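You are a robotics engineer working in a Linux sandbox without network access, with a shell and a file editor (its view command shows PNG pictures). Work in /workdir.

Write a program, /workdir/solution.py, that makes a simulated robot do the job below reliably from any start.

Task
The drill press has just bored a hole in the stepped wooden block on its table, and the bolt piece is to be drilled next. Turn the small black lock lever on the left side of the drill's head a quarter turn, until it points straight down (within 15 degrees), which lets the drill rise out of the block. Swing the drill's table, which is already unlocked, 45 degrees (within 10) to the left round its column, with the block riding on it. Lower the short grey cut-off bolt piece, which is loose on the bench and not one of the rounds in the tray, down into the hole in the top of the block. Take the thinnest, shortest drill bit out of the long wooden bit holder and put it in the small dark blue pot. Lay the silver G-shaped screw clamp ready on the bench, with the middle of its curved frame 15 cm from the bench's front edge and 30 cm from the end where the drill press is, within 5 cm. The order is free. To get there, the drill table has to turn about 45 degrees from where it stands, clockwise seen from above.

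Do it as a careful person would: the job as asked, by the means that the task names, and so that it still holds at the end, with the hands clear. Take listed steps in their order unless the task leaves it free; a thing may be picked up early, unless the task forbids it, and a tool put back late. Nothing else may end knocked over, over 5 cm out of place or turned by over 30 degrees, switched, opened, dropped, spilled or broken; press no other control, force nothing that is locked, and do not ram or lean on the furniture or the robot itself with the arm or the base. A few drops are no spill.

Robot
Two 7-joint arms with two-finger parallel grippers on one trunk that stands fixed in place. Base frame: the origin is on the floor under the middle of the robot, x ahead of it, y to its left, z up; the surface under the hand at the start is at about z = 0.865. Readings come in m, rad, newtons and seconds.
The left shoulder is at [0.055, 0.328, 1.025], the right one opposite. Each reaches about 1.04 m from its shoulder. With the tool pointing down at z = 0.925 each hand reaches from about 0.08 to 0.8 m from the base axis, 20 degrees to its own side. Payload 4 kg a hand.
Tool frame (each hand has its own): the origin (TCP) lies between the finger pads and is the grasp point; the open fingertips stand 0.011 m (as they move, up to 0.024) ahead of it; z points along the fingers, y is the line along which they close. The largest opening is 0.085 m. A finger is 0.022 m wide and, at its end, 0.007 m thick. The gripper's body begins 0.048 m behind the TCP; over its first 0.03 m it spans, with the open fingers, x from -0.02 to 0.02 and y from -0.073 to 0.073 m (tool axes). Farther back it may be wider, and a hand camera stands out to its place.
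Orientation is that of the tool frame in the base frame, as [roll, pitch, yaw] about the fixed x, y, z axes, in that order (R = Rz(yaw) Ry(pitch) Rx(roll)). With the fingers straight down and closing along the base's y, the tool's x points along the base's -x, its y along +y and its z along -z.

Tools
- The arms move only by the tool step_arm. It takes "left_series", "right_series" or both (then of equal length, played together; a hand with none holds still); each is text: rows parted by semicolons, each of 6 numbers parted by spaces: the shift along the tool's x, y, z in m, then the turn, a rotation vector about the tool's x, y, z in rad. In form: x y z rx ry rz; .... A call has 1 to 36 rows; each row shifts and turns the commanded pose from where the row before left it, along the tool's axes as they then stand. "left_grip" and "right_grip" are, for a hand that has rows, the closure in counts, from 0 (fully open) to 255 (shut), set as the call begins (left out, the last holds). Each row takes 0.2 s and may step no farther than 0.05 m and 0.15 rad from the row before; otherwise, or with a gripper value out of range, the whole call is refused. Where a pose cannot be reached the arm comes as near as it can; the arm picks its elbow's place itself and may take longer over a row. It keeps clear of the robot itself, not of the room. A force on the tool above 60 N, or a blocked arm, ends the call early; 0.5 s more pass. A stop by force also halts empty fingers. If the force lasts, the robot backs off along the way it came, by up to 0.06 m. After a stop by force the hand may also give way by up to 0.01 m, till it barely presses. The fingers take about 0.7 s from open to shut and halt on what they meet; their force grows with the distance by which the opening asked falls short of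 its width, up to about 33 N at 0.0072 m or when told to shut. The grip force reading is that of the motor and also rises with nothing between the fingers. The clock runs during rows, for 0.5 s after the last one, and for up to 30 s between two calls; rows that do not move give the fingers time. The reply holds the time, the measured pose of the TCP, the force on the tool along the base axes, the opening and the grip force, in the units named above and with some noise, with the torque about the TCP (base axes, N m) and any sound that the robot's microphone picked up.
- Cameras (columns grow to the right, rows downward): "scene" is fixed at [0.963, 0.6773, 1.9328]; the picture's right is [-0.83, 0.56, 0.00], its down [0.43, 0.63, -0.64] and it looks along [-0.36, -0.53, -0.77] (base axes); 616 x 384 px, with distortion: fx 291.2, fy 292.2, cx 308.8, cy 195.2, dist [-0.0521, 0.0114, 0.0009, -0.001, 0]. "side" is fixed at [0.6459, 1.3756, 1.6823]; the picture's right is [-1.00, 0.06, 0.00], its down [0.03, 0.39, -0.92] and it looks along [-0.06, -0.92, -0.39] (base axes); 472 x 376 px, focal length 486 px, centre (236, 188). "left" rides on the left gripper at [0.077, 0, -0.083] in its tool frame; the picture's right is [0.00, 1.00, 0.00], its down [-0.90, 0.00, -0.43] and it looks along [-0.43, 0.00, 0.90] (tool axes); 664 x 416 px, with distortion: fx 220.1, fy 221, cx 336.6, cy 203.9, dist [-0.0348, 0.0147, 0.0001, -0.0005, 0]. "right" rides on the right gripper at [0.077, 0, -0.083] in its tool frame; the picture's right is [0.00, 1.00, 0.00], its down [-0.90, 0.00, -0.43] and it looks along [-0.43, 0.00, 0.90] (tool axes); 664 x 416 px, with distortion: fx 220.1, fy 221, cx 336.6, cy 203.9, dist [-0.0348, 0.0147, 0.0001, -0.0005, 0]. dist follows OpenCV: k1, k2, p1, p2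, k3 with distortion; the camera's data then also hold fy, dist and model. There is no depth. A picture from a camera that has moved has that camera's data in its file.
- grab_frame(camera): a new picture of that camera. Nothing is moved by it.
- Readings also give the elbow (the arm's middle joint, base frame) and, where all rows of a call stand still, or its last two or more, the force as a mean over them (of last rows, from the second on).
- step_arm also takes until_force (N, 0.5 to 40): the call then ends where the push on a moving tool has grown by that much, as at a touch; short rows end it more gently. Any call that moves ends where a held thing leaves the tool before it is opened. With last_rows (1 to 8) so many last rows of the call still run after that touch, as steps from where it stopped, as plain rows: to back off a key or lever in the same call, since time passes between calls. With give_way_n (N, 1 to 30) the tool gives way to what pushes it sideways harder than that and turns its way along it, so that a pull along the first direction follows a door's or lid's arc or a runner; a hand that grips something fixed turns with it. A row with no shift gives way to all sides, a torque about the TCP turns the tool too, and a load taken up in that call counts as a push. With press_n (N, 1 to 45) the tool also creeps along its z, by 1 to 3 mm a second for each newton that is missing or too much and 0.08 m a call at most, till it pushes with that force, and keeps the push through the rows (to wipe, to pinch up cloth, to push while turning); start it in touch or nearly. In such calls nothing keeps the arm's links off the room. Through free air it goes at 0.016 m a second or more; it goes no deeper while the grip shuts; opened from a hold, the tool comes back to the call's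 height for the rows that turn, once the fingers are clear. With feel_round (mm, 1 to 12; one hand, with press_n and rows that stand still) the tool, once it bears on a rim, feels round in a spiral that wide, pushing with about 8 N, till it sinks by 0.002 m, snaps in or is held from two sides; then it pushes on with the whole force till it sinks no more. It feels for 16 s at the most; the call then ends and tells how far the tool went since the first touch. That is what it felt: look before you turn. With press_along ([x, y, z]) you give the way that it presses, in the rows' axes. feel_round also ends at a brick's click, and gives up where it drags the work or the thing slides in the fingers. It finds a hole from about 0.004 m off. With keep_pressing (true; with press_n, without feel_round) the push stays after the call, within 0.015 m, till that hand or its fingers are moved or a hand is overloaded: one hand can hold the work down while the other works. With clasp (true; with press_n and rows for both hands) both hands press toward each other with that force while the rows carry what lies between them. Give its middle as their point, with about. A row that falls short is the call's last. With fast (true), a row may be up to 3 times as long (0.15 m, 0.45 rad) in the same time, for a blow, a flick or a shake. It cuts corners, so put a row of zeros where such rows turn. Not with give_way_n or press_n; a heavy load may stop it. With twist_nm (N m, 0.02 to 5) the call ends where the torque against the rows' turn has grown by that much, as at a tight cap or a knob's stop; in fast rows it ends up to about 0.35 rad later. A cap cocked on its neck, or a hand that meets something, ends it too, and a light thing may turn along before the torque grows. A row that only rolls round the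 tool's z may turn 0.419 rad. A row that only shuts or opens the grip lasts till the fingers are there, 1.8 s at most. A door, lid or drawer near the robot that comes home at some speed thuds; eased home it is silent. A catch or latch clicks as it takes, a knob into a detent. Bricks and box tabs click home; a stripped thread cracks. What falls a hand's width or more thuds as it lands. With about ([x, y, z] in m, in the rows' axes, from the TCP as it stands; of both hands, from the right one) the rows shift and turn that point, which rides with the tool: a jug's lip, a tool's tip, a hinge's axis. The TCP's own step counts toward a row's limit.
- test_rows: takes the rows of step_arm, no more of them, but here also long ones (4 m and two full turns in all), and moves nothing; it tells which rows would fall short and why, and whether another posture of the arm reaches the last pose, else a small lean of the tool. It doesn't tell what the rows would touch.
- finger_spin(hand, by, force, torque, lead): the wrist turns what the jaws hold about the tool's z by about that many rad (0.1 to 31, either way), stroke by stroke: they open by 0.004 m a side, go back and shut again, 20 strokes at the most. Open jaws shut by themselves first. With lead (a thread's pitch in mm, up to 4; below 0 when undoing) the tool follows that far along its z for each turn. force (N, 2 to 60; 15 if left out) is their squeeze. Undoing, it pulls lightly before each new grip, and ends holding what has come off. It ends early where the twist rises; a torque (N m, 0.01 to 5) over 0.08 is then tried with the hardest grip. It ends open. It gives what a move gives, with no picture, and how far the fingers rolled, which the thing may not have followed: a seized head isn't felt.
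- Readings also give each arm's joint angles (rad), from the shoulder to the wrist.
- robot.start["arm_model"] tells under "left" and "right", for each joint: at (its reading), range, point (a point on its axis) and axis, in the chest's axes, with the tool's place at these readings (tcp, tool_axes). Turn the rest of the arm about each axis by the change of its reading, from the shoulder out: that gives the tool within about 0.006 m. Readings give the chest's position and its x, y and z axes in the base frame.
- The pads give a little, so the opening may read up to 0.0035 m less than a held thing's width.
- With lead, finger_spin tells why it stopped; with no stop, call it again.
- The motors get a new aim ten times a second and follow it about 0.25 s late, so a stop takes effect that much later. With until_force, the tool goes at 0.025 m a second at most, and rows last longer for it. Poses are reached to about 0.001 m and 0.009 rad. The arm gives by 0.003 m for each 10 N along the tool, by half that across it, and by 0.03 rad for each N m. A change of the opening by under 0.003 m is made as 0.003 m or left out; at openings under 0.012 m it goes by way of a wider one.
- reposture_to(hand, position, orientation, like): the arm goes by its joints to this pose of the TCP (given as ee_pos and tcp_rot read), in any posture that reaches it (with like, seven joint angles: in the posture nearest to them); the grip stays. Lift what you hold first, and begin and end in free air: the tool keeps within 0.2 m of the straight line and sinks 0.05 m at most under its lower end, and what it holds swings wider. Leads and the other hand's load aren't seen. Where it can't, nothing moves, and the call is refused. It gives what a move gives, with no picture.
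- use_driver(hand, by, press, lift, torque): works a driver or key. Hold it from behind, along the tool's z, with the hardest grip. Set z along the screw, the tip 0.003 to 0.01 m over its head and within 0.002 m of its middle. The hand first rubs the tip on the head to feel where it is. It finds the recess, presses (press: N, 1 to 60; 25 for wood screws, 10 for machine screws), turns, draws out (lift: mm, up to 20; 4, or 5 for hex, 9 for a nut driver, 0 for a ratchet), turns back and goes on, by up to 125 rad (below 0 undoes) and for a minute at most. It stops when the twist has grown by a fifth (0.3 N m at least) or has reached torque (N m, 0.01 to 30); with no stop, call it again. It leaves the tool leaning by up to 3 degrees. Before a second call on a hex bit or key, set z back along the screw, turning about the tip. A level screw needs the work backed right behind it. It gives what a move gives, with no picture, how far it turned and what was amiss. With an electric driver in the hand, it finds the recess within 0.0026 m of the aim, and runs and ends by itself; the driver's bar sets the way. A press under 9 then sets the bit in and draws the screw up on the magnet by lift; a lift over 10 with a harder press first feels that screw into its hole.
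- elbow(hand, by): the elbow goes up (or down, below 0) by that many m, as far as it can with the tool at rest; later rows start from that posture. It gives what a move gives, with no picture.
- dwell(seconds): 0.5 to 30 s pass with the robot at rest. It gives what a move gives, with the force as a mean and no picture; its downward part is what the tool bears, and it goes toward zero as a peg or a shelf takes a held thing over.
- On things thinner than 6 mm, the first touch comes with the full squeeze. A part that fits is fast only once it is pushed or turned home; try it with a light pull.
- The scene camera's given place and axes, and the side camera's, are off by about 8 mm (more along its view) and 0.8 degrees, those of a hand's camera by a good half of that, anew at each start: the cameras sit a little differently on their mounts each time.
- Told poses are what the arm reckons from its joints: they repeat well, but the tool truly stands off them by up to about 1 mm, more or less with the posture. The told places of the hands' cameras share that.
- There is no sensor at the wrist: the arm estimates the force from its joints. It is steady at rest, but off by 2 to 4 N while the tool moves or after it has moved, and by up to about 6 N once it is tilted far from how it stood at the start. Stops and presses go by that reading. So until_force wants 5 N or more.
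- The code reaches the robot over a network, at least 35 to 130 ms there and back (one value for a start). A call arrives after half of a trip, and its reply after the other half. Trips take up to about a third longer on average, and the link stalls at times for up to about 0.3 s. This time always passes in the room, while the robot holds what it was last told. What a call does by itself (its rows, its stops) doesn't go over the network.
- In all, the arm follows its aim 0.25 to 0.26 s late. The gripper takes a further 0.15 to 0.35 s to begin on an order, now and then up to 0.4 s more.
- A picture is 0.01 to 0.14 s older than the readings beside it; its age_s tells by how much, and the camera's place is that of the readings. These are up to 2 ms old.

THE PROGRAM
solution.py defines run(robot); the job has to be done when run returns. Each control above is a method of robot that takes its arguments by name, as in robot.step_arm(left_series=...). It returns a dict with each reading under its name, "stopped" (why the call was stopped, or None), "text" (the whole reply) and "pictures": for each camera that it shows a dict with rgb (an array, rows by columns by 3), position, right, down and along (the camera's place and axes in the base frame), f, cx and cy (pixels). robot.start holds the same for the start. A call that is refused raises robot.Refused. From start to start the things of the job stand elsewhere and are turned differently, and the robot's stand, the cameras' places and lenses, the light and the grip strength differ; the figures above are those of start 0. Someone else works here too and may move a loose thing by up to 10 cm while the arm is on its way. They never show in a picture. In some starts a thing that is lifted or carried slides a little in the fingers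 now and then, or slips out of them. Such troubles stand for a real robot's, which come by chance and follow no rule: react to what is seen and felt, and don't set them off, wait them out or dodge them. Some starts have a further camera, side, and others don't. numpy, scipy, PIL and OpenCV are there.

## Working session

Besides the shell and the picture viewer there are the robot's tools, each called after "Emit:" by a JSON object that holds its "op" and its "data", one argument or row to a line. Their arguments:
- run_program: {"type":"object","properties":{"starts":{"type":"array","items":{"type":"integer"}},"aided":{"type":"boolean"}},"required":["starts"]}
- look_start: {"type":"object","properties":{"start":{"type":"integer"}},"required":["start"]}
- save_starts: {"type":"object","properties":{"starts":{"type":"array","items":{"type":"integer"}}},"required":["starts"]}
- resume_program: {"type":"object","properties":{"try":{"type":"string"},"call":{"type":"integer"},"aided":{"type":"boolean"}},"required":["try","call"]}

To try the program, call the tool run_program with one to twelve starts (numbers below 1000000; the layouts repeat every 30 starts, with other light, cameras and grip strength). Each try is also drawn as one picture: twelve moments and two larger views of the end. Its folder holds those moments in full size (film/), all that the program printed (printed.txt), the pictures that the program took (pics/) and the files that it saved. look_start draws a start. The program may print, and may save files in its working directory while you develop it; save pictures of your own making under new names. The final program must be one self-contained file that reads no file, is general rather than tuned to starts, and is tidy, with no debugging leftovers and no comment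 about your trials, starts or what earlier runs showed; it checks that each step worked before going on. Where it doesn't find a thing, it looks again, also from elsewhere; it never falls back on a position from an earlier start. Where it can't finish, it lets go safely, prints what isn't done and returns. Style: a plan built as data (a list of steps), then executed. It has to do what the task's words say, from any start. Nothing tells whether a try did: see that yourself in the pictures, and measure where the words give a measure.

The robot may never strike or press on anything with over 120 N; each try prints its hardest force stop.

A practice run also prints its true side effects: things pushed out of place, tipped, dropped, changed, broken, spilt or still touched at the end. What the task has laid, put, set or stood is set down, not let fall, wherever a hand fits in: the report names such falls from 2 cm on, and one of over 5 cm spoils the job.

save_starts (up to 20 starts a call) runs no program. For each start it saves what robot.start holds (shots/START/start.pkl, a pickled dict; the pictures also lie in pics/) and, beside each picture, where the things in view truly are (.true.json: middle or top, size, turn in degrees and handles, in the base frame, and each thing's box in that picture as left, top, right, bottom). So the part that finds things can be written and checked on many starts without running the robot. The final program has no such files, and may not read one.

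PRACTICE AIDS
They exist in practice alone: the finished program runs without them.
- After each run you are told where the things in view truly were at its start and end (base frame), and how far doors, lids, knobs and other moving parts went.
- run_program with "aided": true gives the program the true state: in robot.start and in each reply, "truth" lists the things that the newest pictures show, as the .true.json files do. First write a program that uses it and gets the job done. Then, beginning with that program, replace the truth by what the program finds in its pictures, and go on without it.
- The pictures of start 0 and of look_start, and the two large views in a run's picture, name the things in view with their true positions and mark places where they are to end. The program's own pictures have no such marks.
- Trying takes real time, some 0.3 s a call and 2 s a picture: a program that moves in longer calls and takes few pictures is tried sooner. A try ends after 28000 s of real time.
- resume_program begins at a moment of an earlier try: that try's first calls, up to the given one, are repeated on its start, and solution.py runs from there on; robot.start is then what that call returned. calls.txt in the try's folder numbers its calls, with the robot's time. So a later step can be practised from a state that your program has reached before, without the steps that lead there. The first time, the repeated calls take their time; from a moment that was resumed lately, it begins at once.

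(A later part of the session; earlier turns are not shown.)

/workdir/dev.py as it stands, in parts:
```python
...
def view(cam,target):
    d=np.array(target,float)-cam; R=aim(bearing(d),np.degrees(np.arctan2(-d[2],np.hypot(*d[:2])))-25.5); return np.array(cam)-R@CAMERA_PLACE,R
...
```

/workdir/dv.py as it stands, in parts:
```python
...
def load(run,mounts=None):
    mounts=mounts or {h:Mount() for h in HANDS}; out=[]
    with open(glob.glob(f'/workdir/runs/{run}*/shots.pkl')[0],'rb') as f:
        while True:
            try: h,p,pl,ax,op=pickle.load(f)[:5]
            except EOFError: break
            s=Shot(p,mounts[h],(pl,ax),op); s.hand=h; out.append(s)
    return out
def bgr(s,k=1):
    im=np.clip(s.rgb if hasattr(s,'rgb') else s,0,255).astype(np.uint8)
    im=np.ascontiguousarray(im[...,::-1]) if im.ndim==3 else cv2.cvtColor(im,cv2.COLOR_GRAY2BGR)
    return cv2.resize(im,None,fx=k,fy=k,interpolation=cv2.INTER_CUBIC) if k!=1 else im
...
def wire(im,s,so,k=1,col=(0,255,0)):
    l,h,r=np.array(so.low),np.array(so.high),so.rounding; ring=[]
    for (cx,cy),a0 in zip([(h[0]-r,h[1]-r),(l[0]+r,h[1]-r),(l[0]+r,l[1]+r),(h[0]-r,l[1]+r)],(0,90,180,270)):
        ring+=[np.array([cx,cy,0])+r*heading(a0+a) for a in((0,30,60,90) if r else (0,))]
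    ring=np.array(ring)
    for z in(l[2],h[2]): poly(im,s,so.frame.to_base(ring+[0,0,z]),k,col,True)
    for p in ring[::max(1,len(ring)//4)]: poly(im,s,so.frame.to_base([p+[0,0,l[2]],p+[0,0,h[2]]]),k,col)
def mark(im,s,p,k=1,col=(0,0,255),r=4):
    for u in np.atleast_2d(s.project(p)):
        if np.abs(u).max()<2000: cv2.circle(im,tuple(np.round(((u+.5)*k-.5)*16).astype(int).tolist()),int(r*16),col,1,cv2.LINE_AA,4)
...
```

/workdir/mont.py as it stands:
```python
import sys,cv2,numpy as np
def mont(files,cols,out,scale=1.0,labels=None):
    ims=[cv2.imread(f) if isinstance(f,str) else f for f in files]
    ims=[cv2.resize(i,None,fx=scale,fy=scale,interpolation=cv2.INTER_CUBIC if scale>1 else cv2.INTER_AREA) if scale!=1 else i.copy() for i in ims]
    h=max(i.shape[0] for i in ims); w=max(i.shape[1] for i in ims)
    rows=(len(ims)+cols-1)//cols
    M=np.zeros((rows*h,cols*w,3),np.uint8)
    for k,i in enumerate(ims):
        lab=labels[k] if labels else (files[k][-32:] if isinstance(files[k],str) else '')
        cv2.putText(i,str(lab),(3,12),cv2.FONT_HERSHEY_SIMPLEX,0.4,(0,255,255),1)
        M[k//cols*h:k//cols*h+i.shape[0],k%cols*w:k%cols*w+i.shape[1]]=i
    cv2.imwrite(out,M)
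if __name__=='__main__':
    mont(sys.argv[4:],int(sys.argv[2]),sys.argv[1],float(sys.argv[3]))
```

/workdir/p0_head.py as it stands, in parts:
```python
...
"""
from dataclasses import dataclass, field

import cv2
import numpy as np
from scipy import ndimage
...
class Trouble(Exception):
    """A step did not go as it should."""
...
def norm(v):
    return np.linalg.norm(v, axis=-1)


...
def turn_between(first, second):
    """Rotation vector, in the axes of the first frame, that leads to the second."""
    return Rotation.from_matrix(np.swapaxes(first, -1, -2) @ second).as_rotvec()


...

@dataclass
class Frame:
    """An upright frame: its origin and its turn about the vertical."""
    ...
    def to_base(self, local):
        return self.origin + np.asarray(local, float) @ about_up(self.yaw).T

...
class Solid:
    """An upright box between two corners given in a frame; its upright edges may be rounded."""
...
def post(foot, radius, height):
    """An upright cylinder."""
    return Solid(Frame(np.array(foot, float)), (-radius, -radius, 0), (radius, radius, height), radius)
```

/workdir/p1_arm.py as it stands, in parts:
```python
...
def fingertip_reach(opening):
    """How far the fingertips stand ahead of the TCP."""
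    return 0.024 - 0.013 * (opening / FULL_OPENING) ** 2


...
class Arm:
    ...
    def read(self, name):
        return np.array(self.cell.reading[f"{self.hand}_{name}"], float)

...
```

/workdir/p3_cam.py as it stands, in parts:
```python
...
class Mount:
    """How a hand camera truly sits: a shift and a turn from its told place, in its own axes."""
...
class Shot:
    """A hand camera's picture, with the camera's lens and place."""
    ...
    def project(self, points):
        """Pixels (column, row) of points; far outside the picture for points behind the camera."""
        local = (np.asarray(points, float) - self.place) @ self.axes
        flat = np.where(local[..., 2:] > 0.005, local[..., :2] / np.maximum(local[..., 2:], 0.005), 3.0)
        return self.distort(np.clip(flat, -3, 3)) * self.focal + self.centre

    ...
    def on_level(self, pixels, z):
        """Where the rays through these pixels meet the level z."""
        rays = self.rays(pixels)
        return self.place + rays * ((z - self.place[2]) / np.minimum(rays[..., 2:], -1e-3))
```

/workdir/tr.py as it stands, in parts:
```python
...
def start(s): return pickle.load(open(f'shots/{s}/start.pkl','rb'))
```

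View /workdir/v/a.png

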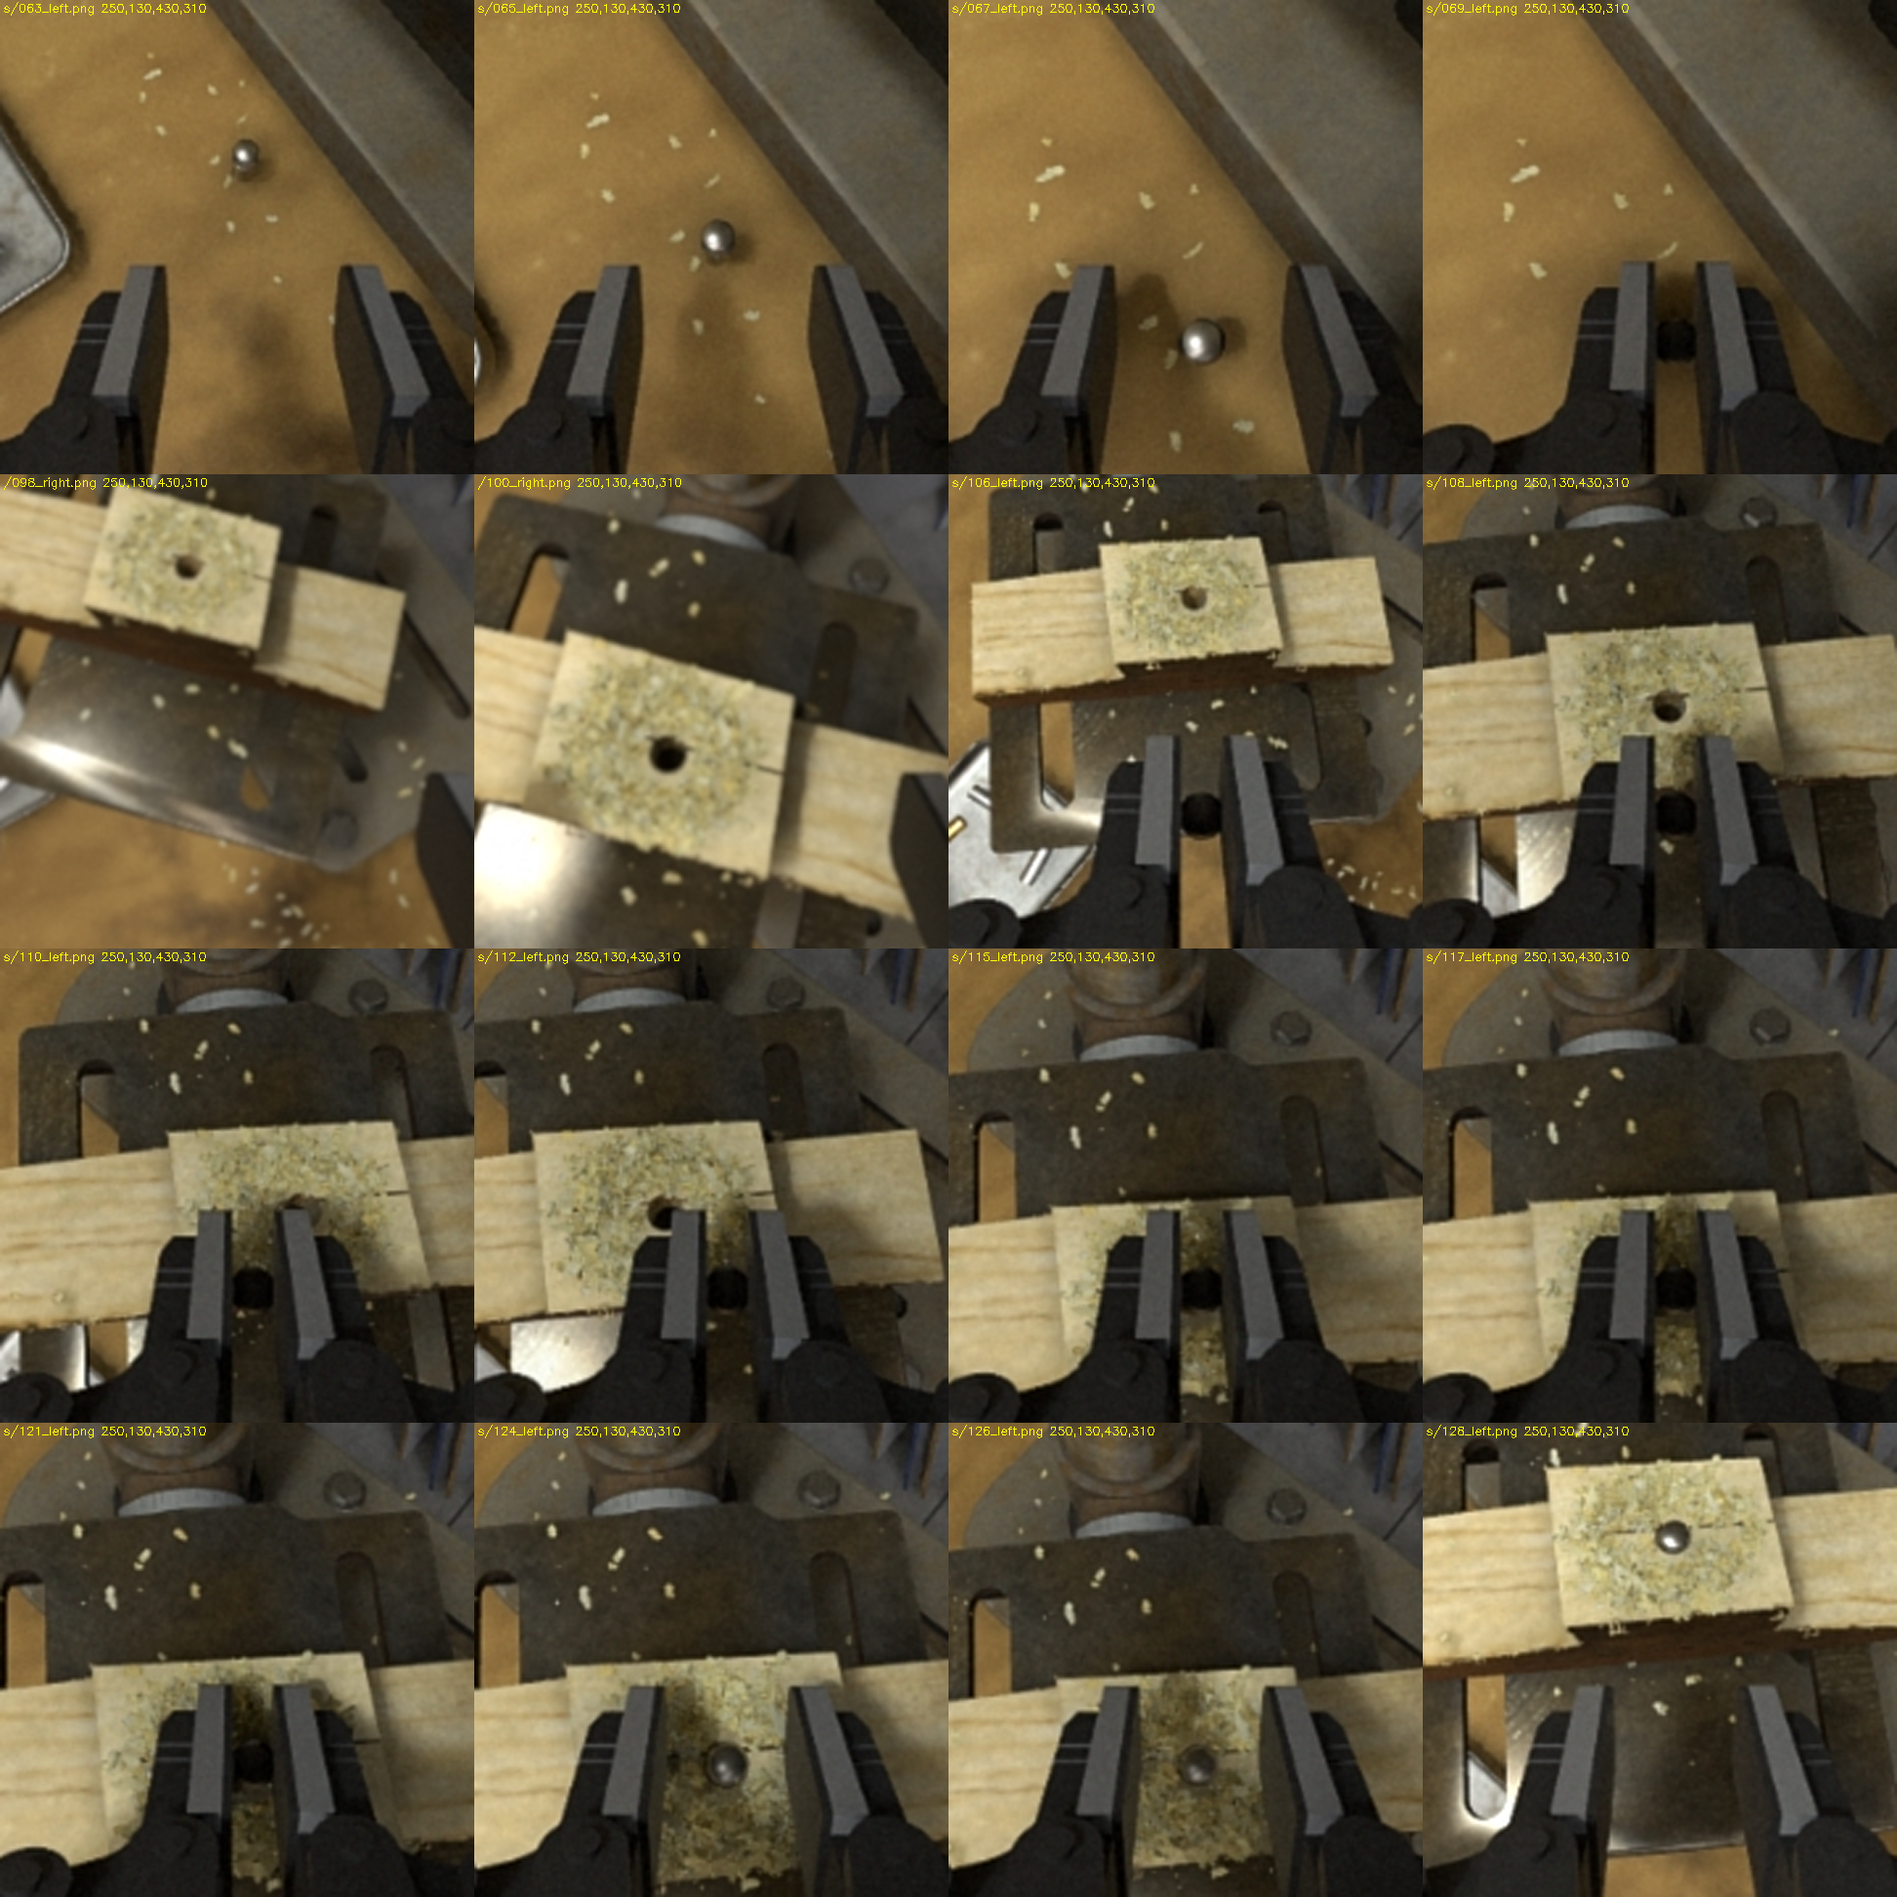

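```bash
cd /workdir; cat > t3.py <<'E'
from dv import *; from tr import *
def ortho(s,x0=0.1,x1=0.8,y0=-0.7,y1=0.5,res=0.002,z=0.865):
    X,Y=np.meshgrid(np.arange(x1,x0,-res),np.arange(y1,y0,-res),indexing='ij'); u=s.project(np.stack([X,Y,X*0+z],-1)).astype(np.float32)
    return cv2.remap(s.rgb,u[...,0],u[...,1],cv2.INTER_LINEAR)
ims=[]
for k in range(30):
    d=start(k); row=[]
    for h in HANDS:
        s=Shot(d['pictures'][h],Mount(),None,0.085)
        if k in(10,17,18,13): ims.append(bgr(ortho(s)))
        c=np.median(s.rgb[60:200,250:420].reshape(-1,3),0) if h=='left' else np.median(s.rgb[60:200,480:600].reshape(-1,3),0)
        f=np.median(s.rgb[340:400,490:540].reshape(-1,3),0)
        g=s.rgb[60:200,250:420,1] if h=='left' else s.rgb[60:200,480:600,1]
        row.append(f'{c} {np.log(c[[0,2]]/c[1]).round(2)} fing {f} n {np.std(g-cv2.GaussianBlur(g,(0,0),1)):.1f}')
    if k%2==0: print(k,*row)
mont(ims,2,'v/a.png',1)
E
python3 t3.py
```

```text
0 [136. 106.  58.] [ 0.25 -0.6 ] fing [27. 25. 23.] n 1.3 [139. 107.  59.] [ 0.26 -0.6 ] fing [18. 17. 15.] n 0.7
2 [133. 106.  59.] [ 0.23 -0.59] fing [21. 20. 17.] n 1.0 [125. 105.  62.] [ 0.17 -0.53] fing [22. 23. 22.] n 1.4
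4 [158. 121.  65.] [ 0.27 -0.62] fing [29. 26. 21.] n 1.1 [148. 112.  58.] [ 0.28 -0.66] fing [21. 18. 15.] n 1.0
6 [154. 118.  59.] [ 0.27 -0.69] fing [26. 23. 18.] n 1.4 [175. 140.  76.] [ 0.22 -0.61] fing [20. 19. 16.] n 0.9
8 [139. 114.  66.] [ 0.2  -0.55] fing [25. 25. 24.] n 1.5 [144. 116.  66.] [ 0.22 -0.56] fing [21. 21. 19.] n 1.6
10 [116.  85.  44.] [ 0.31 -0.66] fing [21. 18. 15.] n 1.3 [135.  99.  53.] [ 0.31 -0.62] fing [23. 19. 16.] n 0.9
12 [129.  97.  49.] [ 0.29 -0.68] fing [21. 18. 15.] n 1.4 [129.  98.  51.] [ 0.27 -0.65] fing [19. 17. 13.] n 0.9
14 [134. 102.  54.] [ 0.27 -0.64] fing [19. 17. 13.] n 0.8 [152. 118.  63.] [ 0.25 -0.63] fing [16. 15. 12.] n 2.4
16 [132. 101.  52.] [ 0.27 -0.66] fing [22. 20. 17.] n 1.5 [140. 111.  61.] [ 0.23 -0.6 ] fing [12. 12. 10.] n 1.5
18 [162. 123.  69.] [ 0.28 -0.58] fing [40. 36. 28.] n 1.6 [140. 110.  65.] [ 0.24 -0.53] fing [20. 18. 15.] n 2.5
20 [153. 117.  60.] [ 0.27 -0.67] fing [27.  24.  15.5] n 1.5 [148. 113.  57.] [ 0.27 -0.68] fing [27. 24. 20.] n 1.3
22 [168. 133.  73.] [ 0.23 -0.6 ] fing [33. 30. 27.] n 2.7 [173. 137.  75.] [ 0.23 -0.6 ] fing [21. 19. 16.] n 2.3
24 [134.  96.  46.] [ 0.33 -0.74] fing [24. 20. 15.] n 0.6 [124.  93.  46.] [ 0.29 -0.7 ] fing [14. 12.  9.] n 1.4
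26 [150. 118.  68.] [ 0.24 -0.55] fing [26. 24. 22.] n 0.9 [140. 115.  68.] [ 0.2  -0.53] fing [22. 21. 19.] n 1.4
28 [128. 101.  52.] [ 0.24 -0.66] fing [21. 20. 17.] n 1.8 [160. 122.  65.] [ 0.27 -0.63] fing [19. 16. 13.] n 0.8
```

View /workdir/v/a.png

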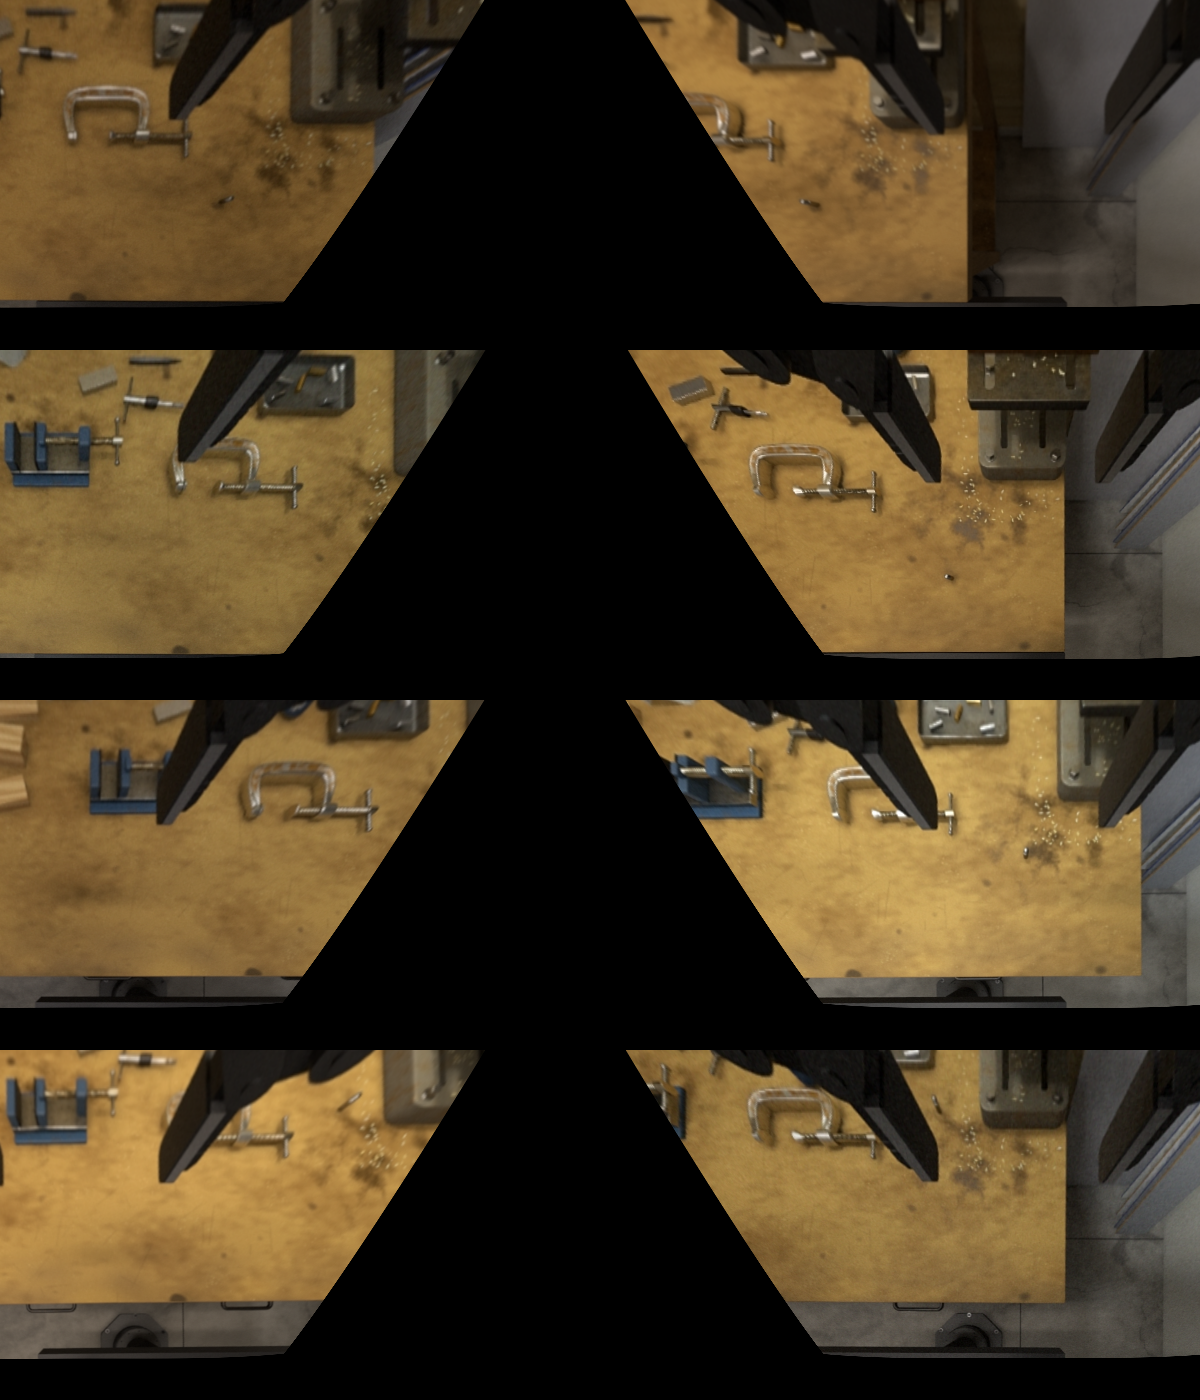

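```bash
cd /workdir; python3 - <<'E'
s=open('p0_head.py').read()
s=s.replace("from dataclasses import dataclass, field\n","from dataclasses import dataclass\nfrom functools import cached_property\nfrom itertools import combinations, product\n")
s=s.replace('''@dataclass
class Frame:''','''def corners(*spans):
    """All points that take one value from each span."""
    return np.array(list(product(*spans)), float)


def lattice(low, high, spacing, z):
    """Points on the level z, as an array with x along its rows' index and y along its columns'."""
    x, y = np.meshgrid(np.arange(low[0], high[0], spacing), np.arange(low[1], high[1], spacing), indexing="ij")
    return np.stack([x, y, np.full_like(x, z)], -1)


@dataclass
class Frame:''')
open('p0_head.py','w').write(s)
E
cat >> p3_cam.py <<'E'

    def from_tool(self, points):
        return self.tool[0] + np.asarray(points, float) @ self.tool[1].T

    @cached_property
    def free(self):
        """1 where the hand's own parts leave the view free, else 0."""
        half, tip = self.opening / 2, fingertip_reach(self.opening)
        parts = [corners((-0.0115, 0.0115), (half - 0.0005, half + 0.008), (tip + 0.001, tip - 0.04)),
                 corners((-0.01, 0.01), (half + 0.004, half + 0.015), (tip - 0.005, tip - 0.045)),
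                 np.vstack([corners((-0.02, 0.02), (half, half + 0.03), (tip - 0.042,)),
                            corners((-0.02, 0.024), (0.004 + 0.3 * half, 0.078), (-0.066,))]),
                 corners((-0.03, 0.04), (0, 0.03), (-0.068, -0.075))]
        mask = np.ones(self.rgb.shape[:2], np.float32)
        for part, side in product(parts, (1, -1)):
            pixels = self.project(self.from_tool(part * [1, side, 1]))
            cv2.fillConvexPoly(mask, cv2.convexHull(np.round(pixels).astype(np.int32)), 0)
        return cv2.erode(mask, np.ones((3, 3)), borderValue=0)

    @cached_property
    def light(self):
        """Logarithm of the brightness."""
        return np.log(self.rgb.mean(2) + 8)

    @cached_property
    def tint(self):
        """Logarithms of red to green and of green to blue, less those of the bench's wood."""
        colour = np.log(cv2.GaussianBlur(self.rgb, (0, 0), 0.6) + 4)
        return colour[..., :2] - colour[..., 1:] - self.mount.wood

    @cached_property
    def grey(self):
        """0 for the colour of the bench's wood, near 1 for things without colour, more for blue."""
        return -self.tint.sum(2) / (0.75 * self.mount.wood.sum())

    @cached_property
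    def wood(self):
        """How much a pixel looks like the bare bench, from 0 to 1."""
        off = np.hypot(self.tint[..., 0] / 0.16, np.minimum(self.tint[..., 1], 0) / 0.24)
        return np.exp(-off ** 4) * np.clip((self.light - 3.3) / 0.5, 0, 1)

    def sample(self, image, points):
        """The image's values where these points show, and whether they are in view."""
        pixels = self.project(points).astype(np.float32)
        shape, count = pixels.shape[:-1], pixels.size // 2
        pixels = np.resize(pixels, (count // 1024 + 1, 1024, 2))
        values, seen = (cv2.remap(layer, pixels, None, cv2.INTER_LINEAR) for layer in (image, self.free))
        return (values.reshape(-1, *image.shape[2:])[:count].reshape(shape + image.shape[2:]),
                (seen.ravel()[:count] > 0.99).reshape(shape))


def wood_tint(shot):
    """The most common tint among the bright, warm pixels of a picture of the bench."""
    colour = np.log(cv2.GaussianBlur(shot.rgb, (0, 0), 1.5) + 4)
    tint = (colour[..., :2] - colour[..., 1:])[(shot.free > 0) & (colour[..., 0] > 4.2)]
    warm = tint[tint.sum(1) > 0.5]
    if len(warm) < 2000:
        raise Trouble(f"a hand's camera shows no wooden bench")
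    return np.median(warm, 0).astype(np.float32)


def match_on_bench(first, second, z):
    """Pixel pairs at which two shots show the same spot of the bench's grain."""
    spacing = 0.0015
    middle = (first.place + second.place) / 2
    points = lattice(middle - (0.3, 0.5, 0), middle + (0.55, 0.5, 0), spacing, z)
    images, usable = [], np.ones(points.shape[:2], bool)
    for shot in (first, second):
        light, seen = shot.sample(shot.light, points)
        detail = cv2.GaussianBlur(light, (0, 0), 1.3) - cv2.GaussianBlur(light, (0, 0), 7)
        images.append(np.clip(128 + 900 * detail, 0, 255).astype(np.uint8))
        steep = (shot.place[2] - z) / norm(points - shot.place) > 0.5
        usable &= cv2.blur((seen & steep & (shot.sample(shot.wood, points)[0] > 0.3)).astype(np.float32), (45, 45)) > 0.96
    spots = cv2.goodFeaturesToTrack(images[0], 150, 0.01, 14, mask=usable.astype(np.uint8), blockSize=15)
    if spots is None:
        return np.zeros((0, 2)), np.zeros((0, 2))
    moved = cv2.calcOpticalFlowPyrLK(*images, spots, None, winSize=(29, 29), maxLevel=2)[0]
    spots, moved = spots[:, 0], moved[:, 0]
    alike = np.array([cv2.matchTemplate(cv2.getRectSubPix(images[0], (29, 29), a), cv2.getRectSubPix(images[1], (29, 29), b),
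                                        cv2.TM_CCOEFF_NORMED)[0, 0] for a, b in zip(spots, moved)]) > 0.7
    return tuple(shot.project(points[0, 0] + spacing * np.c_[at[alike, ::-1], np.zeros(alike.sum())])
                 for shot, at in ((first, spots), (second, moved)))
E
cat >> dv.py <<'E'
def loadpics(run,hand,mount=None,opening=0.085):
    mount=mount or Mount(); out=[]
    for f in sorted(glob.glob(f'/workdir/runs/{run}*/pics/*_{hand}.png')):
        p=json.load(open(f[:-3]+'json')); p['rgb']=cv2.imread(f)[...,::-1]; s=Shot(p,mount,None,opening); s.name=os.path.basename(f)[:3]; s.hand=hand
        t=np.radians(25.5); M=np.array([[0,1,0],[-np.cos(t),0,-np.sin(t)],[-np.sin(t),0,np.cos(t)]]); R=s.told_axes@M
        s.tool=(s.told_place-R@CAMERA_PLACE,R); out.append(s)
    return out
E
cat > t4.py <<'E'
from dv import *
m=Mount(); S=loadpics('004','left',m); m.wood=wood_tint(S[0]); print(m.wood)
T=load('008'); print([(t.told_axes.T@t.tool[1]).round(4) for t in T[:1]],[t.tool[1].T@(t.told_place-t.tool[0]) for t in T[:5]])
for t in T: t.mount=m
M=[(a,b,*match_on_bench(a,b,0.865)) for a,b in combinations(S[:6],2)]; print([len(x[2]) for x in M])
def res(x):
    m.error=x[:6]; return np.concatenate([((a.on_level(u,x[6])-b.on_level(v,x[6]))[:,:2]/0.001).ravel() for a,b,u,v in M if len(u)]+[x[:3]/0.003,x[3:6]/0.006])
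r=least_squares(res,np.r_[np.zeros(6),0.865],loss='cauchy',x_scale=0.001); print(r.x*1000,np.median(np.abs(r.fun)),np.median(np.abs(res(np.r_[np.zeros(6),0.865])))); res(r.x)
def ov(s):
    im=bgr(s); im[cv2.Canny((s.free*255).astype(np.uint8),50,100)>0]=(0,255,0); return im
mont([ov(S[1]),ov(T[0]),ov(T[-1]),bgr(S[1].grey*170),bgr(S[1].wood*255),bgr(128+S[1].tint[...,0]*400)],3,'v/a.png',1)
E
python3 t4.py
```

```text
[0.2463 0.5818]
[array([[ 0.0006,  1.    , -0.0005],
       [-0.9026,  0.0003, -0.4305],
       [-0.4305,  0.0007,  0.9026]])] [array([ 0.0772, -0.0009, -0.0835]), array([ 0.0772, -0.0003, -0.0834]), array([ 0.0768, -0.0011, -0.0832]), array([ 0.0771, -0.0004, -0.0833]), array([ 0.0774, -0.0008, -0.0835])]
[123, 16, 0, 4, 42, 80, 21, 88, 73, 23, 14, 8, 3, 2, 16]
[ -3.7085   1.6377   8.0942  -9.0513  -5.97     0.7402 866.1177] 0.6810542341414427 8.414222717289935
```

View /workdir/v/a.png

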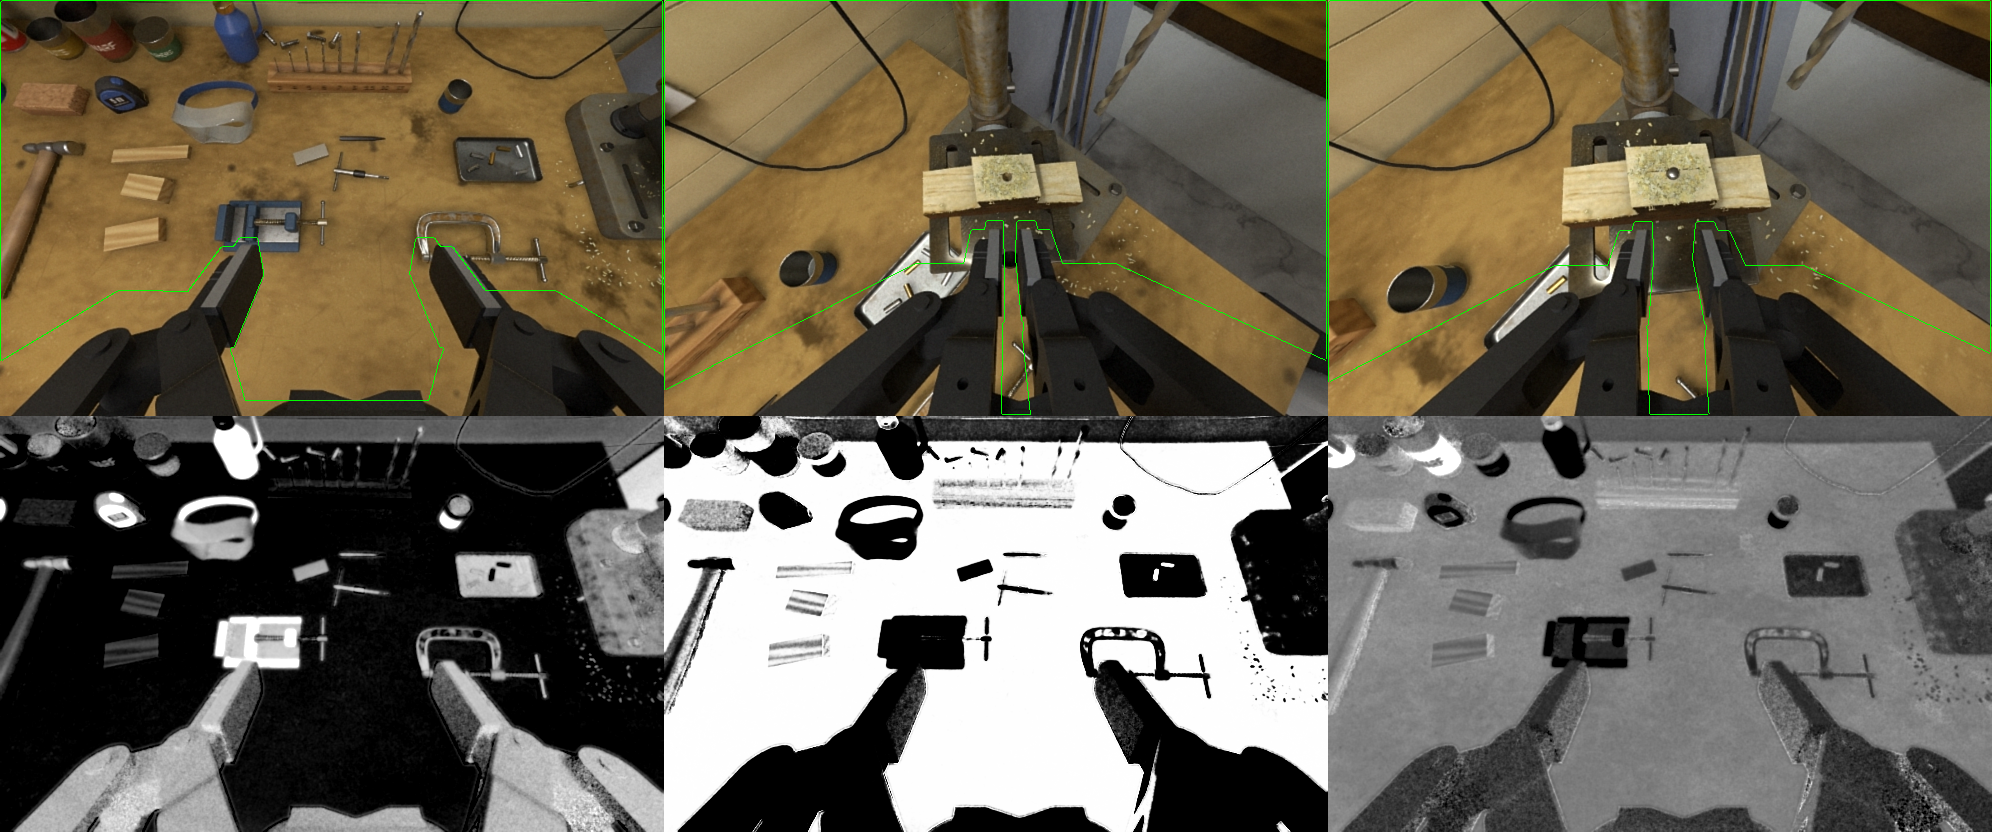

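```bash
cd /workdir; cat > t5.py <<'E'
from dv import *; from tr import *
for h in HANDS:
    A=[]
    for k in range(30):
        d=start(k); p=d['pictures'][h]; R=Rotation.from_euler('xyz',d[h+'_tcp_rot']).as_matrix(); s=Shot(p,Mount(),None,0)
        t=np.radians(25.5); M=np.array([[0,1,0],[-np.cos(t),0,-np.sin(t)],[-np.sin(t),0,np.cos(t)]])
        A.append(np.r_[R.T@(s.told_place-d[h+'_ee_pos']),turn_between(R,s.told_axes@M)])
    print(np.mean(A,0)*1000,np.std(A,0)*1000)
m=Mount(); m.error=np.array([-3.7,1.64,8.1,-9.05,-5.97,0.74])/1000
S=load('006',{'left':m,'right':Mount()}); T=load('008',{'left':m,'right':Mount()})
D=Frame(np.array([0.781,-0.3,0.865]),0); H=Frame(np.array([0.781,-0.3,0.865]),np.degrees(np.arctan2(0.011,0.129)))
sol=[Solid(D,(-0.235,-0.085,0),(0.06,0.085,0.03),0.02),Solid(D,(-0.216,-0.085,0.108),(-0.05,0.085,0.122),0.005),post(D.origin,0.025,0.4),
 Solid(H,(-0.18,-0.04,0.395),(0.05,0.04,0.49),0.01),Solid(H,(-0.19,-0.07,0.49),(0.22,0.07,0.56),0.04),post(H.to_base((0.13,0,0.32)),0.055,0.17),
 Solid(Frame(np.array([0.652,-0.311,0.987])),(-0.024,-0.08,0),(0.024,0.092,0.028)),Solid(Frame(np.array([0.652,-0.311,0.987])),(-0.024,-0.033,0.028),(0.024,0.033,0.047))]
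ims=[]
for s in (S[3],S[4],S[6],S[7]):
    im=cv2.convertScaleAbs(bgr(s,2.5),alpha=1.5)
    for so in sol: wire(im,s,so,2.5)
    for p in ([0.635,-0.262,1.272],[0.589,-0.252,1.272],[0.589,-0.297,1.289],[0.656,-0.183,0.892]): mark(im,s,p,2.5)
    ims.append(im[50:1040,150:1100])
mont(ims,2,'v/a.png',1)
E
python3 t5.py
```

```text
[ 76.7753   0.1307 -83.4835  -0.0747   0.153   -0.2549] [0.529  0.5954 0.1393 1.0782 1.0909 1.0707]
[ 76.7251   0.0931 -81.9692  -0.1596  -0.0952  -0.0924] [0.9087 0.744  0.7968 1.0271 1.0828 1.1095]
```

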